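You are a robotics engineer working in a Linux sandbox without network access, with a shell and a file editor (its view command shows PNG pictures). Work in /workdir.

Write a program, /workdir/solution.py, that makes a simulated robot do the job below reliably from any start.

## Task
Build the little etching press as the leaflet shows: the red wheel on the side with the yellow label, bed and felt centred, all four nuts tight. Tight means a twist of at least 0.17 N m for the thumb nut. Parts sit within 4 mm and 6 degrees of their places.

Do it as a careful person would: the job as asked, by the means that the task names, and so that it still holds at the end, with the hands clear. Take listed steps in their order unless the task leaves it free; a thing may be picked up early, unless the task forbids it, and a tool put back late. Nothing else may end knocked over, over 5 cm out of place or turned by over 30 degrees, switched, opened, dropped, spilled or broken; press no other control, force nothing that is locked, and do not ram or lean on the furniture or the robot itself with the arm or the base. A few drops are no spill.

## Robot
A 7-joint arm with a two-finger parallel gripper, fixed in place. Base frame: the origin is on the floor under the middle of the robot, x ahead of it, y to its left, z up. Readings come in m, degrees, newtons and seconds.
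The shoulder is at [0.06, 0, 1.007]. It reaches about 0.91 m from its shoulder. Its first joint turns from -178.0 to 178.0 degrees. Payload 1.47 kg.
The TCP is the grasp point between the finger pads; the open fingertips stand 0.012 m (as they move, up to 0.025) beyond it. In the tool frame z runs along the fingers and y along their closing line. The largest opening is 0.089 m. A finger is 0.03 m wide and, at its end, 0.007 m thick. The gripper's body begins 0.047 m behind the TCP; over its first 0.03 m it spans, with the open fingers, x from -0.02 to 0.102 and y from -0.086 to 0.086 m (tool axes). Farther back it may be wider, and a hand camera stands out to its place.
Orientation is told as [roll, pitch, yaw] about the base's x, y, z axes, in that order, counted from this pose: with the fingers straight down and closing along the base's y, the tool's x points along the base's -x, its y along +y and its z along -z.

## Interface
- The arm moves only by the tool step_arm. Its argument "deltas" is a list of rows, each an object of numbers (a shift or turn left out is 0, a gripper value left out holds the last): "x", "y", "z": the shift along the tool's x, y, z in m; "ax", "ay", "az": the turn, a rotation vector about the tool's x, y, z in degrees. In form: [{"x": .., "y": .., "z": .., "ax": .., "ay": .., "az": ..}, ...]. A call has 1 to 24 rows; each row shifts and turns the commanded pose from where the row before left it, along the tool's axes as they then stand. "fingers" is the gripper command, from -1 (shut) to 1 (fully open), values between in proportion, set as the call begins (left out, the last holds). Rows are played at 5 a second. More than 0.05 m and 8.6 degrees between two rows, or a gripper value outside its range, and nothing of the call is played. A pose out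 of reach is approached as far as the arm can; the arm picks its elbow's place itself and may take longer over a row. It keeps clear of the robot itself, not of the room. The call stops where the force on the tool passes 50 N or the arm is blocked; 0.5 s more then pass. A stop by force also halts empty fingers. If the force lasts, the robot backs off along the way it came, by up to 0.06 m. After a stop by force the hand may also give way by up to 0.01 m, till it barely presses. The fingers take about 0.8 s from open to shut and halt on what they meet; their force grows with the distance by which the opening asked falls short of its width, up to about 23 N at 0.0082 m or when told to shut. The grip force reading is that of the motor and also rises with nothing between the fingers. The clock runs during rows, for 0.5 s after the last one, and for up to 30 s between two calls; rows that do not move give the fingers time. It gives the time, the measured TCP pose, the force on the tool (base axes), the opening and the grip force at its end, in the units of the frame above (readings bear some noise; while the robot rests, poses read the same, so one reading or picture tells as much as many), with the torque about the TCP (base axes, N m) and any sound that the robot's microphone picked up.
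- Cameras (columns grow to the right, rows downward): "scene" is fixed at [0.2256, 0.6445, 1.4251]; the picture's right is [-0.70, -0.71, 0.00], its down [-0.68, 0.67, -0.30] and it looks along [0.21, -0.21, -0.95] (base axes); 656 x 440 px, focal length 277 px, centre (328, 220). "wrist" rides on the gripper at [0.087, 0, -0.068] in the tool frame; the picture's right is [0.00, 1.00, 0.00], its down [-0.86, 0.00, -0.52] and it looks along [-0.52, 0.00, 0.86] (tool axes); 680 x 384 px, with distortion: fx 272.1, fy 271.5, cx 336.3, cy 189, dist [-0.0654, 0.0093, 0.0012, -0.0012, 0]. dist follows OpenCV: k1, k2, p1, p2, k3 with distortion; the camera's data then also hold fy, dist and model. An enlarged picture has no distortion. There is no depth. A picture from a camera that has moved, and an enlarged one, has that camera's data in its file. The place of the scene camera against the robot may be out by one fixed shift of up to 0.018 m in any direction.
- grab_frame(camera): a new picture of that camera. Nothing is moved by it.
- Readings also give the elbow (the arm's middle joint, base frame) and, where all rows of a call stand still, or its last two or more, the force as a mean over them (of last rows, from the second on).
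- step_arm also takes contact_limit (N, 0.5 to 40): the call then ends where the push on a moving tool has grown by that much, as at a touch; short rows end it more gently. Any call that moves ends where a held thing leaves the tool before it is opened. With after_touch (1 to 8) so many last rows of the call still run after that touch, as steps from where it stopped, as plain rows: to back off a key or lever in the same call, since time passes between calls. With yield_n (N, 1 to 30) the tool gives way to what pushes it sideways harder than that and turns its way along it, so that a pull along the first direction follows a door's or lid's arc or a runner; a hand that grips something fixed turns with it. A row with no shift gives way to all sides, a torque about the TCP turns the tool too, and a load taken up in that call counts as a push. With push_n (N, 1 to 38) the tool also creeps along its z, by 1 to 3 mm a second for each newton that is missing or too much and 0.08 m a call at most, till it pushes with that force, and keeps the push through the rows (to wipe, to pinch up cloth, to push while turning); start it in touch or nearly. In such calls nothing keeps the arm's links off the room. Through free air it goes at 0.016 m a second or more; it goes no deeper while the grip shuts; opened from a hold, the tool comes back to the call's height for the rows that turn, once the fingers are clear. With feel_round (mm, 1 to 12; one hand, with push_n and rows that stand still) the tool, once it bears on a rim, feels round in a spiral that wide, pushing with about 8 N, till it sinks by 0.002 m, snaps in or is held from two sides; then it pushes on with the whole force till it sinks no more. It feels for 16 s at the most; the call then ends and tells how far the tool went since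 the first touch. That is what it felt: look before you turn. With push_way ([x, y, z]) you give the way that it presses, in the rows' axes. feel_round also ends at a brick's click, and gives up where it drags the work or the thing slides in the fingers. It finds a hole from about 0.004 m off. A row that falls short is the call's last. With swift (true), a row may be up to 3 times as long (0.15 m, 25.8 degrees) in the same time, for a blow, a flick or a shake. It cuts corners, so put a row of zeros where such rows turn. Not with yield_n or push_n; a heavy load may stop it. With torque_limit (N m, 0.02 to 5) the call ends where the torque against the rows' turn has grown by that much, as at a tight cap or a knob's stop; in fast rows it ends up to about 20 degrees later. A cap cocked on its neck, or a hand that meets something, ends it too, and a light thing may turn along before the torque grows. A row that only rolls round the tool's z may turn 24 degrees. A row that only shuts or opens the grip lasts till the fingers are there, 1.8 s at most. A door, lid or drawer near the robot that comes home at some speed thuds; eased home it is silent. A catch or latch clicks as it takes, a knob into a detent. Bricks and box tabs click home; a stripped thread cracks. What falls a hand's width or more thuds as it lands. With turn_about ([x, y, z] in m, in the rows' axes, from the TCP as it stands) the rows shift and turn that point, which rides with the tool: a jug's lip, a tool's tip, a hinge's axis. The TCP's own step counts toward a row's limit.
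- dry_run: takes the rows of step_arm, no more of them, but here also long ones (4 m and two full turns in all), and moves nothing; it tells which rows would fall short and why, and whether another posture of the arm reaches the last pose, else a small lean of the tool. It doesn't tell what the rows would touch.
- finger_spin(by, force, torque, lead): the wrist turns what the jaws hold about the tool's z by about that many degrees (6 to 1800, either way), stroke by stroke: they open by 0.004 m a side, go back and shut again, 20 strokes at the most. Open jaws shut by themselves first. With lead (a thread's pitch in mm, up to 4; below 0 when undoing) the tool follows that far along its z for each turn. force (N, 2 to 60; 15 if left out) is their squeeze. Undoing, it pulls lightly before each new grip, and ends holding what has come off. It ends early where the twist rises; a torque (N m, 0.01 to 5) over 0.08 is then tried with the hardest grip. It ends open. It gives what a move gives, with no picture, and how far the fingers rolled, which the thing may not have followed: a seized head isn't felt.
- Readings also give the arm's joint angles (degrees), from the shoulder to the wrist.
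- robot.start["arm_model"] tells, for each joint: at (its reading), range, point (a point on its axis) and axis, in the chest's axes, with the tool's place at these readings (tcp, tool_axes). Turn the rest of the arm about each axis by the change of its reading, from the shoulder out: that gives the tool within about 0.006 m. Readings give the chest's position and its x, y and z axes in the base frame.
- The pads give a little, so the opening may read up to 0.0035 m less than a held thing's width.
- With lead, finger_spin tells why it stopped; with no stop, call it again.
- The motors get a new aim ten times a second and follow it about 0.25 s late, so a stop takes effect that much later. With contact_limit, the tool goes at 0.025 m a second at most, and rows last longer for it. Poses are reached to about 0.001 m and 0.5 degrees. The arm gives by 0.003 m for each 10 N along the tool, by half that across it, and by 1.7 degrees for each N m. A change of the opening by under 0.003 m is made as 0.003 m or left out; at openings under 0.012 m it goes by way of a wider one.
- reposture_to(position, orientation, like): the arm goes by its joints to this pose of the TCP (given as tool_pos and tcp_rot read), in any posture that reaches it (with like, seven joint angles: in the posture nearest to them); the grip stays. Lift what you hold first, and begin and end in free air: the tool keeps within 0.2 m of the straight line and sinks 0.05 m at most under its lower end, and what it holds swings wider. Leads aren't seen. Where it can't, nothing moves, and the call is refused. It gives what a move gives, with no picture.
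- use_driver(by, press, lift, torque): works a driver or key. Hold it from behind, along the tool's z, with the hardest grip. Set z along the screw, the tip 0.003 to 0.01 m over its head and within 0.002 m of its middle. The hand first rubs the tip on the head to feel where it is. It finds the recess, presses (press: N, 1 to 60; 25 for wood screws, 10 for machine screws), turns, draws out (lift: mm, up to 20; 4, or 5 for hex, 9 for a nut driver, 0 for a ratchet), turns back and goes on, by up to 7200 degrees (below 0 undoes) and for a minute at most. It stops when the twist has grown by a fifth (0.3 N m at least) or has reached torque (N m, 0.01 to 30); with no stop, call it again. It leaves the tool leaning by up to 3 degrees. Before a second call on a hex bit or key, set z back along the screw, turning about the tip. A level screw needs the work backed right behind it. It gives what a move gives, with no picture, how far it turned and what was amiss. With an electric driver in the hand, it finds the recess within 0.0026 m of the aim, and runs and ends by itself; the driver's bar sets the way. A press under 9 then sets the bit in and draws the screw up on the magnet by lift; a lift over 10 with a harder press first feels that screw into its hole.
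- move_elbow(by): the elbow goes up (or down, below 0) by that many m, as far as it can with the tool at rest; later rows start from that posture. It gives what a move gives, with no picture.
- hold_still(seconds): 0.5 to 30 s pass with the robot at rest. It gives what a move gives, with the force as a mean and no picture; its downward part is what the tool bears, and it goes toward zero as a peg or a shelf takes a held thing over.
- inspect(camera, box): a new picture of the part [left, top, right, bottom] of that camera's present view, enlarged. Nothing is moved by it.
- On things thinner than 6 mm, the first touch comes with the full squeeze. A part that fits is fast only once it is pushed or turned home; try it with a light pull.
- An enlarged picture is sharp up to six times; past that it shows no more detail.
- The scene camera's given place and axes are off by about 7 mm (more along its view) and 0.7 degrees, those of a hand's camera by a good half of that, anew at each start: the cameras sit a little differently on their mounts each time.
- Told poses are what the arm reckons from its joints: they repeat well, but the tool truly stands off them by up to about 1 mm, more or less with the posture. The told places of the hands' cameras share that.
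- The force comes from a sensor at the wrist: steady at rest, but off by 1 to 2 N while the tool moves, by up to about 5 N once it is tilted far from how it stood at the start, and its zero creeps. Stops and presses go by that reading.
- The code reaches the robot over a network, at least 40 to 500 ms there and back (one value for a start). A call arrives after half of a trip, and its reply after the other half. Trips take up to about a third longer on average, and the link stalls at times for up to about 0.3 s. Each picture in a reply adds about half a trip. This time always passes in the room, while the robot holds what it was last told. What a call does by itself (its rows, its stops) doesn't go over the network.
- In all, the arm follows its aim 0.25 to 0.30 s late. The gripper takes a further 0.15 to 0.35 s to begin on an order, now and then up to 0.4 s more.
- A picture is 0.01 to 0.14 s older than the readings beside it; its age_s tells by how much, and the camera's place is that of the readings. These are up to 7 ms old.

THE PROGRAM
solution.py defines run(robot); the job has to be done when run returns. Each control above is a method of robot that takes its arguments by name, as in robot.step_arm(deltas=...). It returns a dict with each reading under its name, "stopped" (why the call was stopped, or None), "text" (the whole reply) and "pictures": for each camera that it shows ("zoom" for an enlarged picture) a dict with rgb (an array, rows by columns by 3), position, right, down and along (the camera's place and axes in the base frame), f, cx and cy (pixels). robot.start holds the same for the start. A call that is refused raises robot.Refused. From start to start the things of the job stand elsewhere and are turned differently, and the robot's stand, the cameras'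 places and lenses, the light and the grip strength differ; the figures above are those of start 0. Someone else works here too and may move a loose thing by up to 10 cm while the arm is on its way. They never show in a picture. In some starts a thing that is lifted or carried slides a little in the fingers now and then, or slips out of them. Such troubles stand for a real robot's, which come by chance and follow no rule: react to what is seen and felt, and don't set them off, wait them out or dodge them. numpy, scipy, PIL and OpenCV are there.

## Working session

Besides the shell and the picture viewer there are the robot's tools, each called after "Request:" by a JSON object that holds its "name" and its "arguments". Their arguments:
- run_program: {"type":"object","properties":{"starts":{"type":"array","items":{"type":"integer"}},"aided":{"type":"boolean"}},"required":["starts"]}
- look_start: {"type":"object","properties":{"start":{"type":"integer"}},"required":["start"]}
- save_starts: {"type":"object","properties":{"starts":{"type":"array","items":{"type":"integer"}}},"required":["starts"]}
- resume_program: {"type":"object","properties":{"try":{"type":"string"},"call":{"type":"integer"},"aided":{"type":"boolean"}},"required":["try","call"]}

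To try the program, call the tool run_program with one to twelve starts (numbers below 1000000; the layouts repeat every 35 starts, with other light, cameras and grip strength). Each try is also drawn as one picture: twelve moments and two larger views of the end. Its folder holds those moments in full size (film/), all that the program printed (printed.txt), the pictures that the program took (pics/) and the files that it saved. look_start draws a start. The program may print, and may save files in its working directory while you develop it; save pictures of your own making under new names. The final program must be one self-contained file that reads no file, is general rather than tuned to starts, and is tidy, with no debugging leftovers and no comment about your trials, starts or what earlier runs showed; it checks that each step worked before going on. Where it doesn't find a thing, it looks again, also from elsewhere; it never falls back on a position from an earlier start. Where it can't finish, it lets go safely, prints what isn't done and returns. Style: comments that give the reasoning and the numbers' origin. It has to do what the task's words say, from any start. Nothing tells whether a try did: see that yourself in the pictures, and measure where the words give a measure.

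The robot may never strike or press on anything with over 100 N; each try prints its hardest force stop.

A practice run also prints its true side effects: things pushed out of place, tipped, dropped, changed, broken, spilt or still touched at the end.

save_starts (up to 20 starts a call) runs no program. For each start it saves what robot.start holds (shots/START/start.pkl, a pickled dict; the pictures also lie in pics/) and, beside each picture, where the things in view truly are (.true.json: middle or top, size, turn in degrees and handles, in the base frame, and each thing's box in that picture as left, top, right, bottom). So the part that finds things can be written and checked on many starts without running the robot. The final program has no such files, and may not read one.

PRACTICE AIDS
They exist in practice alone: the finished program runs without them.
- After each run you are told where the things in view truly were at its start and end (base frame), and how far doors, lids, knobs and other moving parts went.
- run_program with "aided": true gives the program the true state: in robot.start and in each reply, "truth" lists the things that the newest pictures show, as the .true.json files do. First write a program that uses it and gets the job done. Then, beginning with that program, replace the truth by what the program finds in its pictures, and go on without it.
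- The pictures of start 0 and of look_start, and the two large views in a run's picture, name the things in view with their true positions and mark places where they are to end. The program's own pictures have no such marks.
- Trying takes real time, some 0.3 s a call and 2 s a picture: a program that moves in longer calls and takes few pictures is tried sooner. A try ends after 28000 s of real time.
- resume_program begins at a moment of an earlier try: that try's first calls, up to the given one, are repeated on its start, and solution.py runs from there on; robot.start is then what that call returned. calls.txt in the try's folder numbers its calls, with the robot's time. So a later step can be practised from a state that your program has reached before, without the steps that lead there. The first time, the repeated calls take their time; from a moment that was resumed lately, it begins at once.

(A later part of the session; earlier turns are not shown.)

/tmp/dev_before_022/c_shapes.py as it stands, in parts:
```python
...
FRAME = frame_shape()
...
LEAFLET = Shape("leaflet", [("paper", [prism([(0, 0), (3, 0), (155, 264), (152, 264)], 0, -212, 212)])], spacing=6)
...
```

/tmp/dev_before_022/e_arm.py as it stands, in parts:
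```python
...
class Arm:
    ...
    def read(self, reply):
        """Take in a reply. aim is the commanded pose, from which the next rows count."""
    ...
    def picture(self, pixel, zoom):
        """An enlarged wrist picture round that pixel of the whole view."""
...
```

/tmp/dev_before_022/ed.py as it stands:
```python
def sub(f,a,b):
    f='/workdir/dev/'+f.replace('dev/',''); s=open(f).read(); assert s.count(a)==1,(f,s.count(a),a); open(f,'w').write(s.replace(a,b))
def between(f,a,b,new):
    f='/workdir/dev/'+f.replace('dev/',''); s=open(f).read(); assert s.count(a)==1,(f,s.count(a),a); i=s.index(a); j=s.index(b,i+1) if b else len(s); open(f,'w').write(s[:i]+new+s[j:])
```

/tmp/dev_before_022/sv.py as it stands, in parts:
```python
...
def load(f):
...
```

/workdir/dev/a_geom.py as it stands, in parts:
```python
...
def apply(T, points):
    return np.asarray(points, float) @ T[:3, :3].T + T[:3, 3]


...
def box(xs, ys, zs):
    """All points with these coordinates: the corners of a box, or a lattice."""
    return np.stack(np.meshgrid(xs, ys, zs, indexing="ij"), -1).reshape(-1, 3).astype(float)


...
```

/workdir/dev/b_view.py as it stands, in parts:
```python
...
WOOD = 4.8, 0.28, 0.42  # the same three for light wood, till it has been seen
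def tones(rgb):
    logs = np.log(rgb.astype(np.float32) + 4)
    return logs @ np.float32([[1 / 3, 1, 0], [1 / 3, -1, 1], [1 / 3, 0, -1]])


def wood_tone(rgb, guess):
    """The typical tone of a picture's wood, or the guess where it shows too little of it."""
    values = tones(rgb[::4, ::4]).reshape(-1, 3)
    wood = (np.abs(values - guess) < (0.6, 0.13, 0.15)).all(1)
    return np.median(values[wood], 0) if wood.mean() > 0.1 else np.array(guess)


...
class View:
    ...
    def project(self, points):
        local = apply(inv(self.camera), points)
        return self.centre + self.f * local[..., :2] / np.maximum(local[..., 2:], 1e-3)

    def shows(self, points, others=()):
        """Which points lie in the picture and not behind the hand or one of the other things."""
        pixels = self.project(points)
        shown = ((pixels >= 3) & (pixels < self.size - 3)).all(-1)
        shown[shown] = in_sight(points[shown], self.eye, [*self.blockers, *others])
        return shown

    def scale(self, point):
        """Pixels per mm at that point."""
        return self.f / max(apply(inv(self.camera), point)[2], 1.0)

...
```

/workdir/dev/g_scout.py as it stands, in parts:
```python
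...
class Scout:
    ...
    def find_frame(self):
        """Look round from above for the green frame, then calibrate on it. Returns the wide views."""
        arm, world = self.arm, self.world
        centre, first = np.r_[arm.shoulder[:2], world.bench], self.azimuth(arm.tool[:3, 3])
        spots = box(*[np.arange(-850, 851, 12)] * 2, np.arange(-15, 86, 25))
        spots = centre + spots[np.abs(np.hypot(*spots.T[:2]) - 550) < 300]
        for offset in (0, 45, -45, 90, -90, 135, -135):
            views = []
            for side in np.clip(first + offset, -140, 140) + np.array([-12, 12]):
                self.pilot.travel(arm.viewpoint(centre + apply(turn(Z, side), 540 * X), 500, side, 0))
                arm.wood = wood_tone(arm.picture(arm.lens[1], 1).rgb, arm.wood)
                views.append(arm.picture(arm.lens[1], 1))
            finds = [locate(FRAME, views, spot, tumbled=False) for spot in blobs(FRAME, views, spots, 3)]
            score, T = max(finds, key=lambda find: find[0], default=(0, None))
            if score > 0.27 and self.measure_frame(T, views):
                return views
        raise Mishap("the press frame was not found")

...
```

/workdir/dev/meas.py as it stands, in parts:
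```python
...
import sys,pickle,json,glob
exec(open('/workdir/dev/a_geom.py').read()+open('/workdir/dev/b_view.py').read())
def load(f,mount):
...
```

```bash
cd /workdir && cat > dev/t40.py <<'EOF'
# wood estimators on the first pictures of each run, against the bench seen in the survey
exec(open('/workdir/dev/sv.py').read())
np.set_printoptions(suppress=True,precision=2,linewidth=220)
def warm_tone(rgb, guess):
    values = tones(rgb[::4, ::4]).reshape(-1, 3)
    values = values[(np.abs(values - guess) < (0.7, 0.16, 0.17)).all(1)]
    if len(values) < 0.05 * rgb[::4, ::4, 0].size: return np.array(guess)
    warmth = values @ (0.3, 1, 1)
    return np.median(values[warmth > np.percentile(warmth, 85) - 0.22], 0)
seen=set(); E0=[];E1=[]
for f in sorted(glob.glob('/workdir/runs/*/d00?_survey.pkl'))[::-1]:
    s=f.split('start')[1].split('/')[0]
    if s in seen: continue
    seen.add(s)
    D,V,b=load(f); w=b.world; leaf=w.fixtures[LEAFLET].pose; A=[]
    for v in V:
        P=apply(leaf,box(np.arange(-350,351,5),np.arange(-220,-10,5),[0])); P=P[v.shows(P,[(FRAME,w.frame)])]
        c,r=v.project(P).round().astype(int).T; A.append(np.median(tones(v.rgb[r,c]),0))
    A=np.median(A,0)
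    pics=sorted(glob.glob(os.path.dirname(f)+'/pics/*_zoom.png'),key=lambda p:int(os.path.basename(p).split('_')[0]))
    out='%3s bench %s old %s |'%(s,A,np.array(D['wood'])-A); E0.append(np.array(D['wood'])-A)
    for p in pics[0:4:2]+pics[5:12:3]:
        e=warm_tone(cv2.imread(p)[...,::-1],WOOD)-A; out+=' %s'%e; E1.append(e)
    print(out,flush=True)
print(np.mean(E0,0),np.std(E0,0),np.mean(E1,0),np.std(E1,0))
EOF
python dev/t40.py
```

```text
 83 bench [4.95 0.31 0.43] old [ 0.16 -0.02 -0.02] | [ 0.17 -0.02 -0.03] [ 0.2  -0.01 -0.01] [ 0.06 -0.01 -0.02] [0.14 0.   0.01] [0.12 0.   0.02]
 82 bench [4.77 0.29 0.43] old [ 0.05 -0.01 -0.  ] | [ 0.1  -0.01 -0.01] [-0.07 -0.    0.01] [-0.01  0.01 -0.  ] [ 0.09 -0.01 -0.01] [-0.04 -0.    0.01]
 80 bench [5.12 0.3  0.45] old [-0.64 -0.06 -0.14] | [ 0.05 -0.02 -0.  ] [ 0.06 -0.01 -0.01] [-0.07  0.01 -0.01] [-0.01 -0.02  0.  ] [-0.02 -0.01  0.01]
 79 bench [4.73 0.29 0.42] old [ 0.06 -0.03 -0.02] | [ 0.18 -0.02 -0.02] [ 0.01 -0.03 -0.01] [ 0.17 -0.02 -0.03] [ 0.09 -0.02 -0.01] [ 0.17 -0.01 -0.  ]
 78 bench [4.96 0.23 0.4 ] old [-0.13  0.01  0.02] | [-0.06  0.01  0.02] [-0.36  0.01  0.04] [-0.11  0.02  0.02] [-0.    0.01  0.02] [0.06 0.01 0.03]
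 77 bench [4.96 0.2  0.35] old [ 0.15 -0.05 -0.05] | [ 0.07 -0.04 -0.02] [ 0.2  -0.03 -0.02] [-0.1   0.   -0.01] [ 0.05 -0.    0.  ] [ 0.1  -0.01  0.  ]
 74 bench [4.72 0.32 0.47] old [-0.   -0.02 -0.  ] | [-0.01 -0.01 -0.  ] [ 0.07 -0.01  0.  ] [-0.06  0.   -0.  ] [-0. -0.  0.] [-0.04 -0.    0.01]
 70 bench [5.2  0.25 0.37] old [0. 0. 0.] | [-0. -0.  0.] [0.01 0.01 0.01] [-0.2   0.04  0.03] [-0.02  0.01  0.02] [-0.13  0.    0.02]
 87 bench [4.96 0.26 0.4 ] old [-0.01 -0.01 -0.01] | [ 0.02 -0.   -0.  ] [-0.03 -0.    0.01] [-0.03 -0.01  0.01] [ 0.11 -0.   -0.  ] [-0.12 -0.01  0.  ]
 84 bench [4.61 0.32 0.51] old [ 0.04 -0.03 -0.02] | [ 0.1  -0.03 -0.01] [ 0.13 -0.02 -0.01] [-0.02 -0.   -0.01] [ 0.12 -0.01 -0.01] [-0.03 -0.   -0.  ]
 81 bench [4.71 0.3  0.46] old [ 0.08 -0.01 -0.01] | [ 0.13 -0.02 -0.02] [ 0.1  -0.   -0.01] [ 0.01  0.01 -0.  ] [ 0.07 -0.01 -0.01] [-0.07 -0.    0.01]
 76 bench [4.84 0.24 0.4 ] old [ 0.05 -0.01 -0.01] | [ 0.08 -0.01 -0.  ] [ 0.05 -0.01 -0.  ] [ 0.02  0.   -0.01] [ 0.05 -0.   -0.  ] [-0.05  0.    0.01]
 75 bench [5.03 0.24 0.36] old [ 0.   -0.01 -0.02] | [ 0.04  0.   -0.  ] [-0.04  0.01  0.01] [-0.04  0.01  0.01] [0.04 0.01 0.01] [-0.04  0.01  0.02]
 73 bench [4.57 0.3  0.49] old [ 0.02 -0.02 -0.02] | [ 0.15 -0.02 -0.02] [ 0.1  -0.01 -0.01] [ 0.02 -0.   -0.01] [ 0.18 -0.01 -0.02] [ 0.08 -0.01 -0.01]
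 72 bench [4.67 0.25 0.4 ] old [ 0.06 -0.02 -0.02] | [ 0.13 -0.02 -0.02] [ 0.09 -0.01 -0.01] [-0.07  0.01  0.01] [-0.07 -0.   -0.01] [-0.13  0.01  0.01]
 71 bench [4.62 0.31 0.48] old [ 0.16 -0.02 -0.02] | [ 0.21 -0.02 -0.02] [ 0.14 -0.02 -0.01] [ 0.02 -0.01 -0.01] [ 0.21 -0.02 -0.02] [ 0.06 -0.01 -0.01]
 53 bench [4.78 0.3  0.43] old [ 0.03 -0.01 -0.01] | [ 0.14 -0.01 -0.01] [ 0.03 -0.   -0.  ] [-0.02  0.02  0.01] [ 0.05 -0.01  0.  ] [-0.13  0.02  0.02]
 50 bench [4.83 0.24 0.41] old [ 0.14 -0.01 -0.02] | [ 0.08 -0.01 -0.02] [ 0.16 -0.01 -0.02] [-0.01 -0.   -0.01] [ 0.08 -0.01 -0.02] [ 0.04 -0.   -0.  ]
 47 bench [4.71 0.24 0.47] old [-0.02 -0.03 -0.01] | [ 0.12 -0.02 -0.01] [-0.04 -0.03 -0.01] [-0.02  0.   -0.01] [ 0.15 -0.02 -0.01] [-0.01 -0.01 -0.01]
 46 bench [4.9  0.24 0.44] old [ 0.07 -0.02 -0.04] | [ 0.09 -0.01 -0.02] [ 0.17 -0.01 -0.02] [-0.06  0.02  0.  ] [ 0.08 -0.   -0.  ] [-0.09  0.    0.01]
 45 bench [4.73 0.31 0.45] old [ 0.01 -0.01 -0.02] | [ 0.16 -0.01 -0.01] [ 0.   -0.01 -0.01] [ 0.04 -0.   -0.01] [ 0.04 -0.01 -0.01] [-0.04  0.    0.  ]
 39 bench [4.94 0.24 0.41] old [ 0.15 -0.01 -0.02] | [ 0.11 -0.01 -0.01] [ 0.16 -0.01 -0.01] [-0.01 -0.   -0.  ] [ 0.12 -0.01 -0.01] [ 0.02 -0.   -0.  ]
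 38 bench [4.68 0.28 0.44] old [ 0.08 -0.02 -0.02] | [ 0.24 -0.02 -0.02] [ 0.08 -0.01 -0.01] [ 0.02 -0.   -0.01] [ 0.08 -0.01 -0.01] [-0.02 -0.01 -0.  ]
 36 bench [4.86 0.27 0.42] old [ 0.23 -0.01 -0.02] | [ 0.26 -0.02 -0.03] [ 0.23 -0.01 -0.02] [ 0.06  0.   -0.01] [ 0.12 -0.   -0.01] [0.09 0.   0.01]
 51 bench [4.5  0.23 0.43] old [ 0.11 -0.02 -0.02] | [ 0.13 -0.02 -0.02] [ 0.16 -0.01 -0.02] [ 0.05 -0.01 -0.02] [ 0.14 -0.   -0.01] [0.04 0.01 0.  ]
 44 bench [4.93 0.23 0.36] old [ 0.17 -0.02 -0.03] | [ 0.26 -0.02 -0.03] [ 0.18 -0.01 -0.02] [ 0.1  -0.01 -0.03] [ 0.11 -0.01 -0.01] [ 0.08 -0.01 -0.  ]
 43 bench [4.69 0.24 0.39] old [-0.24 -0.02 -0.01] | [ 0.01 -0.01 -0.  ] [-0.19 -0.01  0.  ] [-0.    0.02  0.  ] [ 0.03 -0.01 -0.  ] [0.05 0.   0.01]
 42 bench [4.73 0.37 0.51] old [ 0.11 -0.02 -0.02] | [ 0.21 -0.02 -0.01] [ 0.13 -0.02 -0.01] [ 0.06 -0.01 -0.01] [ 0.08 -0.02 -0.01] [ 0.06 -0.02 -0.01]
 41 bench [4.71 0.28 0.46] old [-0.1  -0.02 -0.01] | [ 0.07 -0.01  0.  ] [ 0.05 -0.01  0.  ] [-0.07  0.01  0.  ] [ 0.18 -0.   -0.  ] [ 0.06 -0.01 -0.  ]
 40 bench [4.7  0.39 0.49] old [-0.34 -0.03 -0.04] | [ 0.08 -0.02 -0.01] [-0.07 -0.02  0.  ] [ 0.03 -0.01 -0.01] [ 0.   -0.01 -0.01] [-0.01 -0.01  0.  ]
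 37 bench [4.77 0.3  0.45] old [ 0.03 -0.02 -0.03] | [ 0.1  -0.02 -0.03] [ 0.08 -0.   -0.01] [-0.13  0.02  0.01] [ 0.03 -0.01 -0.01] [-0.1  0.   0. ]
 35 bench [4.88 0.24 0.41] old [ 0.12 -0.01 -0.02] | [ 0.06 -0.   -0.  ] [ 0.12 -0.01 -0.02] [-0.04  0.   -0.  ] [ 0.02 -0.   -0.01] [0.05 0.01 0.01]
 54 bench [4.88 0.31 0.42] old [ 0.09 -0.02 -0.03] | [ 0.11 -0.02 -0.02] [ 0.13 -0.01 -0.01] [-0.06  0.01  0.01] [ 0.1 -0.   0. ] [-0.08 -0.    0.02]
 52 bench [4.85 0.29 0.44] old [-0.05 -0.    0.  ] | [ 0.08 -0.01 -0.  ] [-0.04 -0.    0.01] [ 0.02 -0.01 -0.  ] [-0.01 -0.   -0.  ] [ 0.15 -0.01 -0.  ]
 49 bench [4.63 0.27 0.37] old [ 0.08 -0.03 -0.03] | [ 0.25 -0.03 -0.02] [ 0.16 -0.02 -0.01] [-0.06  0.01  0.  ] [ 0.08 -0.01 -0.01] [-0.    0.    0.01]
 48 bench [4.69 0.3  0.44] old [ 0.   -0.03 -0.02] | [ 0.05 -0.02 -0.01] [ 0.07 -0.02 -0.01] [ 0.08 -0.01 -0.02] [ 0.1  -0.01 -0.01] [ 0.08 -0.01  0.  ]
 15 bench [5.07 0.25 0.4 ] old [-0.03  0.    0.  ] | [0.06 0.01 0.01] [0.02 0.01 0.02] [-0.11  0.02  0.02] [-0.02  0.01  0.02] [0.   0.01 0.03]
  8 bench [4.77 0.34 0.46] old [ 0.13 -0.02 -0.02] | [ 0.13 -0.02 -0.02] [ 0.14 -0.02 -0.01] [ 0.07 -0.   -0.  ] [ 0.13 -0.02 -0.01] [ 0.08 -0.01 -0.  ]
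  3 bench [4.69 0.27 0.38] old [ 0.15 -0.02 -0.03] | [ 0.22 -0.02 -0.02] [ 0.17 -0.01 -0.01] [ 0.02 -0.   -0.01] [ 0.01 -0.01 -0.01] [ 0.05 -0.01 -0.  ]
 19 bench [4.7  0.26 0.44] old [ 0.19 -0.02 -0.02] | [ 0.25 -0.02 -0.02] [ 0.17 -0.02 -0.02] [ 0.1  -0.01 -0.01] [ 0.13 -0.02 -0.02] [-0.03 -0.01 -0.01]
 12 bench [4.7  0.28 0.47] old [ 0.07 -0.02 -0.01] | [ 0.12 -0.02 -0.01] [ 0.08 -0.01 -0.01] [ 0.04 -0.   -0.01] [ 0.14 -0.02 -0.01] [ 0.04 -0.02 -0.01]
 11 bench [4.98 0.25 0.4 ] old [-0.38  0.    0.01] | [-0.12  0.    0.01] [-0.35  0.    0.02] [-0.18  0.02  0.01] [ 0.04 -0.    0.  ] [-0.01  0.    0.01]
 10 bench [4.88 0.25 0.42] old [-0.22 -0.02  0.  ] | [-0.07 -0.    0.  ] [-0.01 -0.01  0.01] [-0.  0. -0.] [ 0.04 -0.01 -0.  ] [0.01 0.   0.01]
  1 bench [4.9  0.3  0.37] old [-0.1  -0.03 -0.05] | [ 0.05 -0.   -0.  ] [-0.11  0.01  0.03] [ 0.01  0.   -0.  ] [0.03 0.   0.01] [0.04 0.01 0.02]
  9 bench [4.57 0.31 0.5 ] old [ 0.06 -0.02 -0.02] | [ 0.04 -0.02 -0.01] [ 0.07 -0.02 -0.01] [ 0.08 -0.01 -0.02] [ 0.11 -0.02 -0.01] [-0.06 -0.01 -0.01]
  7 bench [4.96 0.28 0.45] old [-0.23 -0.02 -0.03] | [ 0.14 -0.01 -0.01] [ 0.04 -0.01  0.01] [-0.02 -0.   -0.01] [ 0.01 -0.01  0.  ] [ 0.02 -0.01  0.01]
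  5 bench [4.64 0.27 0.45] old [ 0.05 -0.01 -0.01] | [ 0.03 -0.02 -0.01] [ 0.06 -0.01 -0.01] [ 0.08 -0.   -0.01] [ 0.1  -0.01 -0.01] [ 0.03 -0.   -0.  ]
  4 bench [4.83 0.23 0.39] old [ 0.1  -0.01 -0.02] | [-0.   -0.02 -0.01] [ 0.12 -0.01 -0.02] [-0.06  0.01  0.  ] [0.04 0.   0.01] [-0.09  0.    0.02]
  2 bench [4.71 0.36 0.52] old [ 0.05 -0.03 -0.04] | [ 0.11 -0.03 -0.03] [ 0.15 -0.02 -0.02] [ 0.06  0.01 -0.  ] [ 0.07 -0.01 -0.01] [ 0.06 -0.01 -0.  ]
 18 bench [5.03 0.26 0.39] old [ 0.04 -0.01 -0.02] | [ 0.13 -0.   -0.  ] [ 0.06 -0.    0.  ] [-0.06  0.02  0.03] [ 0.05 -0.    0.01] [-0.07  0.01  0.02]
 16 bench [4.79 0.3  0.46] old [-0.02 -0.02 -0.02] | [ 0.09 -0.01 -0.01] [ 0.04 -0.01 -0.  ] [-0.11  0.   -0.01] [ 0. -0.  0.] [-0.04 -0.    0.01]
  6 bench [4.74 0.25 0.41] old [-0.02 -0.02 -0.03] | [-0.05 -0.02 -0.02] [ 0.07 -0.02 -0.02] [-0.07  0.   -0.01] [-0.02  0.    0.  ] [-0.01  0.    0.01]
 17 bench [4.89 0.26 0.44] old [ 0.13 -0.01 -0.01] | [ 0.06 -0.   -0.  ] [ 0.15 -0.01 -0.01] [-0.05  0.   -0.01] [ 0.1  -0.01 -0.01] [-0.05  0.    0.01]
 14 bench [4.91 0.22 0.4 ] old [ 0.16 -0.02 -0.02] | [ 0.14 -0.01  0.  ] [ 0.21 -0.01  0.  ] [-0.06  0.01  0.01] [ 0.08 -0.   -0.  ] [-0.07  0.01  0.03]
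 13 bench [4.7  0.28 0.46] old [ 0.1  -0.03 -0.01] | [ 0.14 -0.02 -0.01] [ 0.09 -0.02 -0.01] [ 0.   -0.01 -0.01] [ 0.15 -0.02 -0.01] [ 0.01 -0.01 -0.  ]
  0 bench [4.92 0.3  0.41] old [ 0.04 -0.01 -0.03] | [ 0.08 -0.01 -0.01] [-0.21 -0.    0.02] [-0.1   0.01  0.01] [ 0.06 -0.   -0.01] [-0.03  0.01  0.02]
[ 0.02 -0.02 -0.02] [0.15 0.01 0.02] [ 0.04 -0.01 -0.  ] [0.09 0.01 0.01]
```

```bash
cd /workdir && cp dev/b_view.py /tmp/b_view_old.py && python - <<'EOF'
exec(open('dev/ed.py').read())
sub('dev/b_view.py','''    wood = (np.abs(values - guess) < (0.6, 0.13, 0.15)).all(1)
    return np.median(values[wood], 0) if wood.mean() > 0.1 else np.array(guess)
''','''    like = (np.abs(values - guess) < (0.7, 0.16, 0.17)).all(1)
    if like.mean() < 0.1:
        return np.array(guess)
    # A brown floor is much like wood, but darker and greyer: about 0.4 less warm on this scale.
    warmth = values[like] @ (0.3, 1, 1)
    return np.median(values[like][warmth > np.percentile(warmth, 85) - 0.25], 0)
''')
sub('dev/g_scout.py','arm.wood = wood_tone(arm.picture(arm.lens[1], 1).rgb, arm.wood)','arm.wood = wood_tone(arm.picture(arm.lens[1], 1).rgb, WOOD)')
EOF
cat > dev/t41.py <<'EOF'
exec(open('/workdir/dev/sv.py').read())
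np.set_printoptions(suppress=True,precision=2,linewidth=220)
def old_tone(rgb, guess):
    values = tones(rgb[::4, ::4]).reshape(-1, 3)
    wood = (np.abs(values - guess) < (0.6, 0.13, 0.15)).all(1)
    return np.median(values[wood], 0) if wood.mean() > 0.1 else np.array(guess)
import collections
R=collections.defaultdict(list)
for f in sorted(glob.glob('/workdir/runs/02[12]*/d*.pkl')):
    D=pickle.load(open(f,'rb')); tag=os.path.basename(f)[5:-4]
    for e in D['views']:
        rgb=cv2.imdecode(e['rgb'],1); R[tag].append(wood_tone(rgb,D['wood'])[0]-old_tone(rgb,D['wood'])[0])
for k,v in R.items(): print(k,len(v),np.percentile(v,[0,5,50,95,100]))
EOF
python dev/t41.py
```

```text
survey 64 [-0.01 -0.    0.    0.02  0.1 ]
ex_bearing 158 [-0.03 -0.01  0.    0.    0.01]
hand_bearing 36 [-0.5  -0.01  0.    0.01  0.01]
ex_driveroller 68 [-0.03 -0.02 -0.    0.01  0.02]
hand_driveroller 16 [-0.07 -0.04  0.01  0.03  0.03]
ex_bed 76 [-0.04 -0.02 -0.    0.    0.01]
hand_bed 16 [-0.02 -0.01  0.    0.02  0.03]
ex_felt 76 [-0.03 -0.01  0.    0.02  0.05]
mishap 500 [-0.69 -0.03  0.    0.01  0.47]
update 426 [-0.04 -0.01  0.    0.03  0.11]
hand_felt 16 [-0.   -0.    0.01  0.05  0.07]
ex_toproller 64 [-0.03 -0.01  0.    0.01  0.01]
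hand_toproller 15 [-0.05 -0.04 -0.    0.06  0.12]
ex_pressureblock 104 [-0.11 -0.01  0.    0.03  0.11]
hand_pressureblock 32 [-0.05 -0.01  0.    0.03  0.09]
ex_yokebar 128 [-0.3  -0.22  0.    0.05  0.22]
hand_yokebar 42 [-0.11 -0.03  0.    0.02  0.03]
ex_thumbnut 198 [-0.05 -0.02  0.    0.01  0.04]
hand_thumbnut 48 [-0.02  0.    0.01  0.05  0.06]
```

```bash
cd /workdir && sed -e 's/D,V,b=load(f); w=b.world;/D,V,b=load(f); w=b.world; wd=wood_tone(V[1].rgb,WOOD); V=[mk(e,D["mount"],wd) for e in D["views"]];/' dev/t19.py > dev/t42.py && (python dev/t42.py 'runs/023_start80/d002_survey.pkl' & python dev/t42.py 'runs/023_start79/d002_survey.pkl'; wait); head -24 runs/023_start79/log.txt | cut -c1-200
```

```text
023_start80 D42 B48(NEW [519. 472. 757.]) F46(NEW [413. 495. 758.]) R38(NEW [418. 403. 770.]) y60(NEW [527.   2. 761.]) y58 k66 k61 b60 n53 n53 b53 n50 n47 | lost ['F'] | false  | 51 locs 101s
023_start79 D36 B42 F40(NEW [105. 635. 799.]) R34(NEW [106. 642. 763.]) y50 y47 k50 k44 b52 b50 n49 n42 n41 n40 | lost [] | false y32 | 71 locs 133s
    39 frame True [321.25 524.94 737.72] (array([326.78, 526.56, 741.45]), -41.39698415311721, np.float64(0.4365678361851819)) mount [ 3.12 -4.   -2.23] [-0.15 -0.03  0.76] [4.79 0.26 0.4 ]
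    72     survey frame 0.44 [327. 526. 798.] up [ 0. -0.  1.]
    72     survey leaflet 0.48 [366. 717. 873.] up [-0.  0.  1.]
    72     survey roller board 0.35 [124. 666. 757.] up [-0.  0.  1.]
    72     survey fittings board 0.39 [459. 326. 750.] up [-0.  0.  1.]
    72     survey drive roller 0.37 [168. 587. 778.] up [ 0.   -0.02  1.  ]
    72     survey bed 0.42 [150. 738. 760.] up [ 0.08  0.09 -0.99]
    72     survey yoke bar 0.51 [548. 336. 762.] up [ 0. -0. -1.]
    72     survey yoke bar 0.50 [474. 409. 758.] up [-0.  0. -1.]
    72     survey pressure block 0.52 [627. 384. 747.] up [ 0. -0.  1.]
    72     survey pressure block 0.42 [491. 295. 753.] up [ 0. -0.  1.]
    72     survey bearing 0.53 [446. 343. 753.] up [-0.  0.  1.]
    72     survey bearing 0.51 [301. 366. 746.] up [-0.  0.  1.]
    72     survey thumb nut 0.49 [495. 218. 755.] up [ 0. -0.  1.]
    72     survey thumb nut 0.43 [363. 370. 753.] up [0. 0. 1.]
    72     survey thumb nut 0.42 [399. 297. 753.] up [0. 0. 1.]
    72     survey thumb nut 0.40 [437. 259. 752.] up [0. 0. 1.]
    72     missing ['felt', 'top roller'] pic 2
   130     update pressure block 0.43 [490. 298. 759.] up [ 0. -0.  1.]
   130     update bearing 0.35 [445. 346. 760.] up [0. 0. 1.]
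   130     missing ['felt', 'top roller'] pic 3
   188     missing ['felt', 'top roller'] pic 4
   188 == seat 0 bearing 1 cpu 252
   236   examine bearing 0.69 moved [2.9 0.8 3.4] F[  87.8 -135.9   -0.1] up[-0.  0.  1.] yaw 23.6 err [-0.6  0.5  1. ] true tilt 0 yaw -17.0 frame [0. 0. 0.] -0.00 pic 5
```

View /workdir/runs/023_start79/o002_survey.jpg

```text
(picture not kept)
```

```bash
cd /workdir && grep -n "felt\|slab\|bed\|top roller" runs/023_start79/log.txt | cut -c1-230 | tail -60; tail -5 runs/023_start79/log.txt | cut -c1-200
```

```text
7:    72     survey bed 0.42 [150. 738. 760.] up [ 0.08  0.09 -0.99]
18:    72     missing ['felt', 'top roller'] pic 2
21:   130     missing ['felt', 'top roller'] pic 3
22:   188     missing ['felt', 'top roller'] pic 4
54:   473     update felt 0.38 [107. 638. 800.] up [ 0.67 -0.58 -0.46]
55:   473     update top roller 0.40 [107. 641. 764.] up [-0. -0.  1.]
84:   767 == seat 3 bed 1 cpu 364
85:   791   examine bed 0.61 moved [ 3.1  0.4 -1.2] F[-271.9   42.7   13.4] up[-0.  0.  1.] yaw 177.6 err [ 2.5  1.3 -1.5] true tilt 0 yaw -43.0 frame [0. 0. 0.] -0.00 pic 22
86:   791   plan bed 4 c8.1 w54 tip[-67.9   0.    1.4] lean 7 7 lift 6
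88:   839   INJECT drop bed F[ -9.1   8.3 120.9] up[-0. -0.  1.] yaw 0.0
90:   867     update bed 0.57 [325. 533. 791.] up [-0.  0. -1.]
92:   867 == seat 3 bed 2 cpu 395
93:   901   examine bed 0.67 moved [ 0.5 -0.2  1.8] F[-6.6  2.8 48.7] up[ 0.   -0.06  1.  ] yaw -1.4 err [0.7 0.7 1.2] true tilt 5 yaw 137.0 frame [1.02 0.57 0.  ] 0.34 pic 25
94:   901   plan bed 4 c9.2 w54 tip[-80.1   0.   -1.2] lean 8 7 lift 6
99:   949 == seat 3 bed 3 cpu 402
100:   968   examine bed 0.60 moved [-4.   4.4 -0.1] F[-6.1  0.1 46.4] up[-0.01  0.01  1.  ] yaw 179.8 err [-1.1  1.8  0.9] true tilt 0 yaw 139.0 frame [0.16 0.46 0.01] -0.14 pic 27
101:   968   plan bed 4 c9.5 w54 tip[82.5  0.  -0.3] lean 1 0 lift 6
106:  1022 == seat 3 bed 4 cpu 409
107:  1036   examine bed 0.56 moved [-0.6  0.  -0. ] F[-0.2  0.2 46.4] up[0.   0.01 1.  ] yaw 179.8 err [-0.2  0.6  1. ] true tilt 0 yaw -41.0 frame [-0.2  -0.53  0.02] 0.04 pic 29
108:  1036 == seat 4 felt 1 cpu 411
109:  1051   examine felt 0.50 moved [ 0.5 -0.6 -1.7] F[-241.3  -63.1   56.9] up[ 0.89 -0.   -0.45] yaw 0.5 err [0.2 0.9 0.3] true tilt 117 yaw 139.0 frame [0. 0. 0.] -0.00 pic 30
110:  1051   plan felt 4 c11.1 w52 tip[43.9  0.  -3.7] lean 3 60 lift 6
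155:  1190 MISHAP in set_down : the felt had to be put down by touch
156:  1219     update felt 0.35 [417. 348. 749.] up [ 0. -0. -1.]
159:  1269   slab bed F[ 0.   0.1 46.5] up[-0.  0.  1.] yaw 179.6 err [-0.2  0.5  1. ] true tilt 0 yaw -41.0
160:  1269 == seat 4 felt 2 cpu 458
161:  1285   examine felt 0.64 moved [ 5.4 -2.1  1. ] F[189.4 -73.5   7.9] up[-0.  0.  1.] yaw -177.9 err [0.2 0.2 1.4] true tilt 180 yaw 141.0 frame [0. 0. 0.] -0.00 pic 34
162:  1285   plan felt 4 c11.2 w52 tip[-57.5   0.    0.2] lean 0 0 lift 2
167:  1340 == seat 4 felt 3 cpu 461
168:  1350   examine felt 0.66 moved [-0.7  1.4  0.4] F[-1.7  0.6 55.7] up[ 0. -0. -1.] yaw -0.0 err [ 0.1 -0.   1.8] true tilt 180 yaw -41.0 frame [0.23 0.01 0.01] 0.04 pic 36
169:  1350 == seat 5 top roller 1 cpu 462
170:  1369   examine top roller 0.57 moved [-0.3  0.2 -2.5] F[-242.7  -60.7   20. ] up[-0.  0.  1.] yaw -179.7 err [-0.4  1.2  1. ] true tilt 7 yaw -41.0 frame [0. 0. 0.] -0.00 pic 37
171:  1369   plan top roller 48 c3.9 w26 tip[ 0.  -3.1  1.9] lean 21 15 lift 0
177:  1420 == seat 5 top roller 2 cpu 466
178:  1434   examine top roller 0.54 moved [0.6 0.3 0.2] F[ 0.3  0.4 68.7] up[ 0.05 -0.   -1.  ] yaw -0.3 err [-0.5  0.7  1.3] true tilt 22 yaw -41.0 frame [-0.08  0.24  0.01] -0.06 pic 39
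179:  1453   slab bed F[-0.8  0.1 46.5] up[-0.  0.  1.] yaw 179.8 err [-0.5  1.1  1.1] true tilt 0 yaw -41.0
180:  1453   slab felt F[-2.1  1.  52.5] up[0. 0. 1.] yaw 0.4 err [0.1 0.6 1.5] true tilt 180 yaw -41.0
217:  1743   slab bed F[ 0.1  0.4 46.5] up[ 0. -0.  1.] yaw 179.6 err [-0.4  1.1  1. ] true tilt 0 yaw -41.0
218:  1743   slab felt F[-2.9  1.3 52.5] up[-0. -0.  1.] yaw 0.1 err [-1.1  0.7  1.5] true tilt 180 yaw -41.0
283:  2484   slab bed F[-0.2  0.3 46.5] up[0. 0. 1.] yaw 179.8 err [-0.2  0.8  1.1] true tilt 0 yaw -41.0
284:  2484   slab felt F[-2.7  1.1 52.5] up[0. 0. 1.] yaw -0.0 err [-0.5 -0.   1.5] true tilt 180 yaw -41.0
  2484   slab bed F[-0.2  0.3 46.5] up[0. 0. 1.] yaw 179.8 err [-0.2  0.8  1.1] true tilt 0 yaw -41.0
  2484   slab felt F[-2.7  1.1 52.5] up[0. 0. 1.] yaw -0.0 err [-0.5 -0.   1.5] true tilt 180 yaw -41.0
  2484 CUT SHORT set()
  2491 ABORT
  2491 END cpu 556 MB 531
```

```bash
cd /workdir && cat dev/i_fit.py
```

```text
# ---------------------------------------------------------------------------
# Taking, placing and screwing
# ---------------------------------------------------------------------------
TOUCH, FIRM = 3.5, 8  # N: above the 2 N by which a moving tool's reading errs; well under what the pads hold
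THREAD, PITCH = 6, 1.0  # mm from where a nut meets its thread to where it sits; the pitch of M6


class Fitter:
    """Carries out Moves, by sight as far as it goes and then by touch."""

    def __init__(self, scout, planner):
        self.scout, self.planner = scout, planner
        self.pilot, self.arm, self.world = scout.pilot, scout.arm, scout.world

    def grip(self, part, move):
        """Shut the jaws on the part. It is looked at once more on the way, since it may have been moved."""
        arm, world, shape = self.arm, self.world, part.shape
        arm.fingers(move.width + PLAY)
        self.pilot.travel(move.start @ move.grasp @ shift(z=-APPROACH))
        view, others = arm.picture_of(apply(move.start, shape.corners), 1.4), world.things(part)
        # One view leaves the height open, so that is kept as it was measured.
        T = fit(shape, move.start, [view], (2, 1.5, 1, 0.7, 0.5), others, stiffness([1, 1, 0.05, 0.02, 0.02, 1]))
        if len(shown_edges(shape, T, view, others)) > 30 and match(shape, T, [view], others) < 0.4 * part.score:
            raise Mishap(f"the {shape.name} has been moved", part.middle)
        tool = T @ move.grasp
        arm.play([tool @ shift(z=5 - APPROACH)], stride=10, settle=0)
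        # Felt on a flat top gives the pads hardly a millimetre, so there they go on till they touch.
        beyond = 1.5 * (shape is FELT and world.room(hand(move.width), tool, 2, part) < 1.5)
        if arm.play([tool @ shift(z=-10)], stride=4, settle=0, contact_limit=TOUCH + 1):
            arm.play([tool @ shift(z=beyond)], stride=1.5, contact_limit=TOUCH)
        short = (inv(arm.tool) @ tool)[2, 3]
        if short > 2.5:
            world.blocked.append(tool)
            raise Mishap(f"the fingers met something beside the {shape.name}", part.middle)
        if arm.stopped:  # the fingertips reach farther as they shut
            arm.play([arm.aim @ shift(z=fingertip(move.width + PLAY) - fingertip(move.width) - 0.4)], settle=0)
        arm.fingers(move.width - 9)
        if not -3.5 < arm.opening - move.width < 1.5:
            arm.fingers(max(arm.opening, move.width) + PLAY)
            raise Mishap(f"the jaws did not get the {shape.name}", part.middle)
        world.parts.remove(part)
        world.load, part.width = part, move.width
        part.pose = shift(z=(inv(arm.tool) @ tool)[2, 3]) @ inv(move.grasp)

    def lift(self):
        """Take the load straight up till it is clear of what is round it."""
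        arm = self.arm
        if not arm.play([self.pilot.hover(shift(z=12) @ arm.aim, 6)], stride=4, contact_limit=15):
            self.pilot.check_load()
            raise Mishap(f"the {self.world.load.shape.name} is caught on something", arm.tool[:3, 3])

    def look_at_load(self, goal, sure):
        """See how the load now sits in the jaws; return the goal as the same picture shows it.

        From one side, a shift along the line of sight hardly shows. So unless there is
        reason for doubt, the part is taken to have slid along the fingers, if at all.
        """
        arm, world, part = self.arm, self.world, self.world.load
        shape, frame = part.shape, world.frame
        corners = apply(arm.tool @ part.pose, box(*zip(shape.low - 6, shape.high + 6)))
        seated = np.abs(apply(inv(frame), goal[:3, 3])[:2]).max() < 45
        if seated:
            y = apply(inv(frame), goal[:3, 3])[1]
            corners = np.vstack([corners, apply(frame, box((-38, 38), (y - 10, y + 10), (80, STUD_Z)))])
        view = arm.picture_of(corners, 1.1)
        view.blockers = [(hand(part.width, False), view.tool)]
        others, expected = world.things(), view.tool @ part.pose

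        def refined(T, across):
            prior = stiffness([across, 0.1, 2, 0.5, 4, 0.2], view.tool)
            T = fit(shape, T, [view], (1.5, 1, 0.7, 0.5, 0.4), others, prior)
            return match(shape, T, [view], others), T

        score, T = refined(expected, 0.15 if sure else 1)
        poses = scattered(shape, expected[None], 1500, 4, np.degrees(4 / shape.radius) + 3, PINCHED, view.tool)
        slid = refined(best_fit(shape, poses, [view], 1.5, others, ways=PINCHED, axes=view.tool)[1], 1)
        if slid[0] > 1.15 * score + 0.03:
            score, T = slid
        part.pose, part.score = inv(view.tool) @ T, score
        if not seated:
            return goal
        others = world.things(world.fixtures[FRAME]) + [(shape, T)]
        seen = fit(FRAME, frame, [view], (1.5, 1, 0.7, 0.5), others, stiffness([0.5, 0.5, 0.02, 0.01, 0.01, 0.2]))
        if len(shown_edges(FRAME, seen, view, others)) > 100 and agreement(FRAME, seen, [view], others) < 0.15:
            raise Mishap("the frame has moved", frame[:3, 3])
        return seen @ inv(frame) @ goal

    def lower(self, tool, beyond):
        """Go straight down to that pose, or up to beyond mm past it. Returns by how many mm it fell short.

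        After a touch the hand feels its way in small steps, giving way to what pushes
        it aside, so that a chamfer can lead the part in without force.
        """
        arm = self.arm
        arm.pause()
        force, moment, feeling = arm.force, arm.moment, 0
        for _ in range(40):
            left, push = arm.tool[2, 3] - tool[2, 3], arm.force - force
            if not feeling:
                if arm.play([shift(z=tool[2, 3] - beyond - arm.aim[2, 3]) @ arm.aim], stride=1.5, contact_limit=TOUCH):
                    break
                feeling = 3
            elif left < 0.7 or push[2] > FIRM:
                break
            else:
                # The arm gives by 0.15 mm for each N across the tool, and by 1.7 degrees for each N m.
                aside = np.clip(0.2 * push[:2], -0.7, 0.7) * (np.hypot(*push[:2]) > 0.8)
                twist = np.radians(np.clip(2.5 * (arm.moment - moment)[2], -0.5, 0.5))
                arm.play([nudged(arm.aim, np.r_[aside, -0.8, 0, 0, twist])], settle=3, contact_limit=2 * FIRM)
                feeling = 3 if (arm.force - force)[2] > 1.5 else feeling - 1
            self.pilot.check_load()
        left, push = arm.tool[2, 3] - tool[2, 3], arm.force - force
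        if push[2] > 3:  # ease off, so that nothing springs when the jaws open
            arm.play([shift(*0.15 * push[:2], 0.3 * (push[2] - 1.5)) @ arm.aim])
        return left

    def place(self, move, seat=None):
        """Bring the load to the move's goal, and lower it there. False if that did not work out."""
        arm, part = self.arm, self.world.load
        above, drop = (THREAD if seat and seat.shape is NUT else 0), (seat.drop if seat else 6)
        for attempt, aside in enumerate((0, 0, 1.2, -1.2)):
            self.pilot.travel(self.pilot.hover(shift(z=above) @ move.goal @ inv(part.pose), 5))
            goal = self.look_at_load(move.goal, attempt == 0)
            if part.score < FOUND:
                return False
            tool = shift(z=above) @ goal @ inv(part.pose)
            if above:
                # The wrist has to spin the nut about its own axis, so it must stand upright.
                if angle(tool[:3, 2], -Z) > 5 or np.abs(part.pose[:2, 3]).max() > 3:
                    return False
                tool = about(goal[:3, 3] + above * Z, aligning(tool[:3, 2], -Z)) @ tool
            cost, lift = self.planner.release(tool, part.width, None, drop) if not above else (0, 0)
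            if np.isinf(cost + self.arm.strain(tool[None])[0]):
                return False
            tool = shift(*aside * unit(np.cross(tool[:3, 1], Z))[:2], lift) @ tool
            self.pilot.go([shift(z=max(0, arm.aim[2, 3] - tool[2, 3])) @ tool], 4)
            start = arm.aim
            if self.lower(tool, 0 if lift else 1.5) < (1.2 if above else 2.5):
                return True
            arm.play([shift(z=start[2, 3] - arm.aim[2, 3]) @ arm.aim], stride=4, contact_limit=15)
            self.pilot.check_load()
        return False

    def let_go(self, rest=None):
        """Open the jaws and draw back. The part should then settle into the pose rest."""
        arm, world, part = self.arm, self.world, self.world.load
        part.pose = arm.tool @ part.pose if rest is None else rest
        world.parts.append(part)
        world.load = None
        arm.fingers(part.width + PLAY)
        self.pilot.withdraw()

    def unload(self, move):
        """Put the load down by touch, however it hangs in the jaws: at the move's goal, or where there is most room."""
        arm, world, part = self.arm, self.world, self.world.load
        if move:
            tools = np.array([move.goal @ move.grasp])
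        else:
            spot = next(self.planner.free_spots(part, -np.inf)) + (fingertip(part.width) + 2) * Z
            upright = pose((aligning(arm.aim[:3, 2], -Z) @ arm.aim)[:3, :3], spot)
            tools = np.array([upright @ turn(Z, roll) for roll in (0, 60, -60, 120, -120, 180)])
        low, high = tools[0, 2, 3], world.bench + STUD_Z + 2 * part.shape.radius + 30
        arm.play([shift(z=max(0, high - arm.aim[2, 3])) @ arm.aim], stride=4, contact_limit=15)
        self.scout.go_to_first(shift(z=high - low) @ tools)
        self.lower(shift(z=low - arm.aim[2, 3]) @ arm.aim, 1)
        self.let_go()
        world.parts.remove(part)

    def wind_back(self, goal):
        """Put the open jaws back over the nut's stud, since they creep as they work, and roll them back."""
        arm = self.arm
        tool = about(arm.tool[:3, 3], aligning(arm.tool[:3, 2], -Z)) @ arm.tool
        tool[:3, 3] = *goal[:2, 3], max(tool[2, 3], (goal @ inv(self.world.load.pose))[2, 3] + 1.5)
        rolls = np.linspace(0, WOUND_BACK - arm.joints[6], 4)
        arm.play([tool @ turn(Z, roll) for roll in rolls], stride=2, contact_limit=FIRM)

    def screw(self, seat, threaded):
        """Run the nut down its stud and tighten it.

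        One turn lets the thread take; five more, which need two calls, bring the nut down.
        Weak pads slide at little over 0.2 N m, and that is not felt as a stop. So the twist
        asked for comes down toward the 0.17 that counts as tight, and a last short stroke
        adds what margin the pads allow.
        """
        arm, nut, goal = self.arm, self.world.load, self.world.frame @ seat.pose
        if threaded:
            arm.fingers(nut.width + PLAY)
        else:
            arm.spin(by=360, force=15, torque=0.2, lead=PITCH)
        for force, twist in ((60 if threaded else 15, 0.2), (60, 0.2), (60, 0.185), (60, 0.175)):
            if not arm.stopped:
                self.wind_back(goal)
                arm.spin(by=1800, force=force, torque=twist, lead=PITCH)
        nut.tight = "rose to the torque asked for" in arm.stopped
        if nut.tight:
            arm.spin(by=30, force=60, torque=0.25, lead=PITCH)
        self.let_go(goal if nut.tight else shift(z=3) @ goal)


# ---------------------------------------------------------------------------
# The job
# ---------------------------------------------------------------------------
class Builder:
    def __init__(self, robot):
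        self.arm, self.world = Arm(robot), World()
        self.pilot = Pilot(self.arm, self.world)
        self.scout, self.planner = Scout(self.pilot), Planner(self.arm, self.world)
        self.fitter = Fitter(self.scout, self.planner)
        self.tries, self.searches = collections.Counter(), 0
        self.doubt = False  # whether the bed or the felt may have been shifted since they were last seen
        self.faults = set()

    def open_seats(self):
        return [seat for seat in SEATS if not any(part.seat is seat for part in self.world.parts)]

    def sits(self, part, seat, share):
        """Whether the part is in its place, using that share of the 4 mm and 6 degrees allowed."""
        distance, degrees = part.offset(self.world.frame @ seat.pose)
        return distance < 4 * share and degrees < 6 * share and (part.tight or part.shape is not NUT)

    def set_down(self):
        """Put the load down out of the way."""
        part = self.world.load
        move = self.planner.aside(part)
        if move and part.score >= FOUND and self.fitter.place(move):
            return self.fitter.let_go(levelled(part.shape, move.goal))
        self.doubt = True
        self.fitter.unload(move)
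        raise Mishap(f"the {part.shape.name} had to be put down by touch")

    def take(self, part, move):
        self.fitter.grip(part, move)
        self.fitter.lift()

    def clear_away(self, part, depth=0):
        """Move the part to where it is easy to take; or first move what is in its way."""
        other = self.world.over(*part, part)
        if not other and (move := self.planner.aside(part)):
            self.take(part, move)
            if self.fitter.place(move):
                self.fitter.let_go(levelled(part.shape, move.goal))
            else:
                self.set_down()
            return
        near = [other] if other else [p for p in self.world.loose(part) if clearance(*part, [p], 40) < 40]
        if not near or depth > (4 if other else 1):
            raise Mishap(f"no way was found to take the {part.shape.name}", part.middle)
        other = min(near, key=lambda p: clearance(*part, [p], 40) + 20 * p.tries)
        other.tries += 1
        self.scout.examine(other)
        self.clear_away(other, depth + 1)

    def advance(self, seat):
        """Do the next thing toward filling the seat."""
        world, scout = self.world, self.scout
        scout.seat, goal = seat, world.frame @ seat.pose
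        parts = [part for part in world.loose() if part.shape is seat.shape]
        if not parts:
            self.searches += 1
            if self.searches % 3 == 0:  # what a poor view has refuted gets another chance
                scout.refuted.clear()
            raise Mishap(f"a {seat.shape.name} is missing", world.frame[:3, 3] if self.searches % 3 == 2 else None)
        part = min(parts, key=lambda p: (p.offset(goal)[0] > 12) * (1000 + 100 * p.tries) + p.offset(goal)[0])
        scout.examine(part)
        # At first the part has to be well inside what is allowed, since the measure may be 1 mm off.
        if self.sits(part, seat, min(0.6 + 0.04 * part.tries, 0.9)):
            part.seat = seat
            self.doubt = seat.shape is ROLLER or seat is SEATS[-1]
            return
        part.tries += 1
        if part.tries % 5 == 0 and part.score < 1.5 * FOUND:
            scout.refute(part)
            raise Mishap(f"what was taken for the {part.shape.name} may be something else")
        goal = world.frame @ seat.pose
        if stray := world.over(seat.shape, goal, part):
            scout.examine(stray)
            return self.clear_away(stray)
        move = None if world.over(*part, part) else self.planner.to_seat(part, seat)
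        if not move:
            if other := self.planner.hindrance(part, seat):
                other.tries += 1
                scout.examine(other)
            return self.clear_away(other or part)
        self.fitter.grip(part, move)
        x, y, z = apply(inv(goal), move.start[:3, 3])
        threaded = seat.shape is NUT and np.hypot(x, y) < 2 and z < THREAD + 1
        if not threaded:
            self.fitter.lift()
            if not self.fitter.place(move, seat):
                self.set_down()
                raise Mishap(f"the {part.shape.name} would not go in", goal[:3, 3])
        if seat.shape is NUT:
            self.fitter.screw(seat, threaded)
        else:
            self.fitter.let_go(move.goal)

    def recheck(self):
        """Look whether the bed and the felt, which lie loose, are still centred.

        If one is not, it has to be done again, with all that lies on it.
        """
        seated = sorted((part for part in self.world.parts if part.seat), key=lambda part: SEATS.index(part.seat))
        slabs = [part for part in seated if part.shape in (BED, FELT)]
        if slabs:
            self.scout.follow_slabs(slabs)
        shifted = next((slab for slab in slabs if not self.sits(slab, slab.seat, 0.9)), None)
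        if shifted and any(part.tight for part in seated):
            self.faults.add(f"centring the {shifted.shape.name}")
        elif shifted:
            for part in seated[seated.index(shifted):]:
                part.seat = None
        self.doubt = False

    def recover(self, mishap):
        """Free the hand, and look again where things went wrong, or everywhere."""
        world, scout = self.world, self.scout
        with contextlib.suppress(Mishap):
            self.pilot.check_load()
        if world.load:
            self.arm.play([self.pilot.hover(self.arm.aim, 12)], stride=4, contact_limit=15)
        else:
            self.pilot.withdraw()
        if FITTINGS_BOARD not in world.fixtures:
            return scout.survey()
        if mishap.spot is None:
            scout.sweep()
        else:
            scout.update(scout.views_round(mishap.spot))
            self.doubt |= bool(np.linalg.norm((mishap.spot - world.frame[:3, 3])[:2]) < 140)
        if world.load:
            self.set_down()

    def build(self):
        """Fill the seats in their order, giving each up to 20 tries."""
        mishap = None
        while (seats := self.open_seats()) or self.doubt:
            seat = seats[0] if seats else None
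            self.tries[seat] += 1
            if self.tries[seat] > 20:
                return
            try:
                if mishap:
                    self.recover(mishap)
                elif FITTINGS_BOARD not in self.world.fixtures:
                    self.scout.survey()
                mishap = None
                if self.doubt:
                    self.recheck()
                if seats := self.open_seats():
                    self.advance(seats[0])
            except Exception as error:  # a sum that fails on an odd picture is a reason to look again, too
                mishap = error if isinstance(error, Mishap) else Mishap(repr(error))
                print(f"Looking again: {mishap}.")

    def finish(self):
        """Leave the hand empty and well clear."""
        arm, world = self.arm, self.world
        with contextlib.suppress(Mishap):
            if world.load:
                self.set_down()
        with contextlib.suppress(Mishap):
            if world.load:  # then it goes down on whatever lies under the hand
                self.fitter.lower(shift(z=world.bench - arm.aim[2, 3]) @ arm.aim, 0)
                self.fitter.let_go()
        with contextlib.suppress(Mishap):
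            self.pilot.withdraw()
            arm.play([self.pilot.lifted(arm.aim, STUD_Z + 50)], stride=10, contact_limit=FIRM)


def run(robot):
    builder = Builder(robot)
    try:
        builder.build()
    finally:
        builder.finish()
    left = [f"fitting a {seat.shape.name}" for seat in builder.open_seats()] + sorted(builder.faults)
    print("Not done: " + ", ".join(left) + "." if left else "The press is built.")
```

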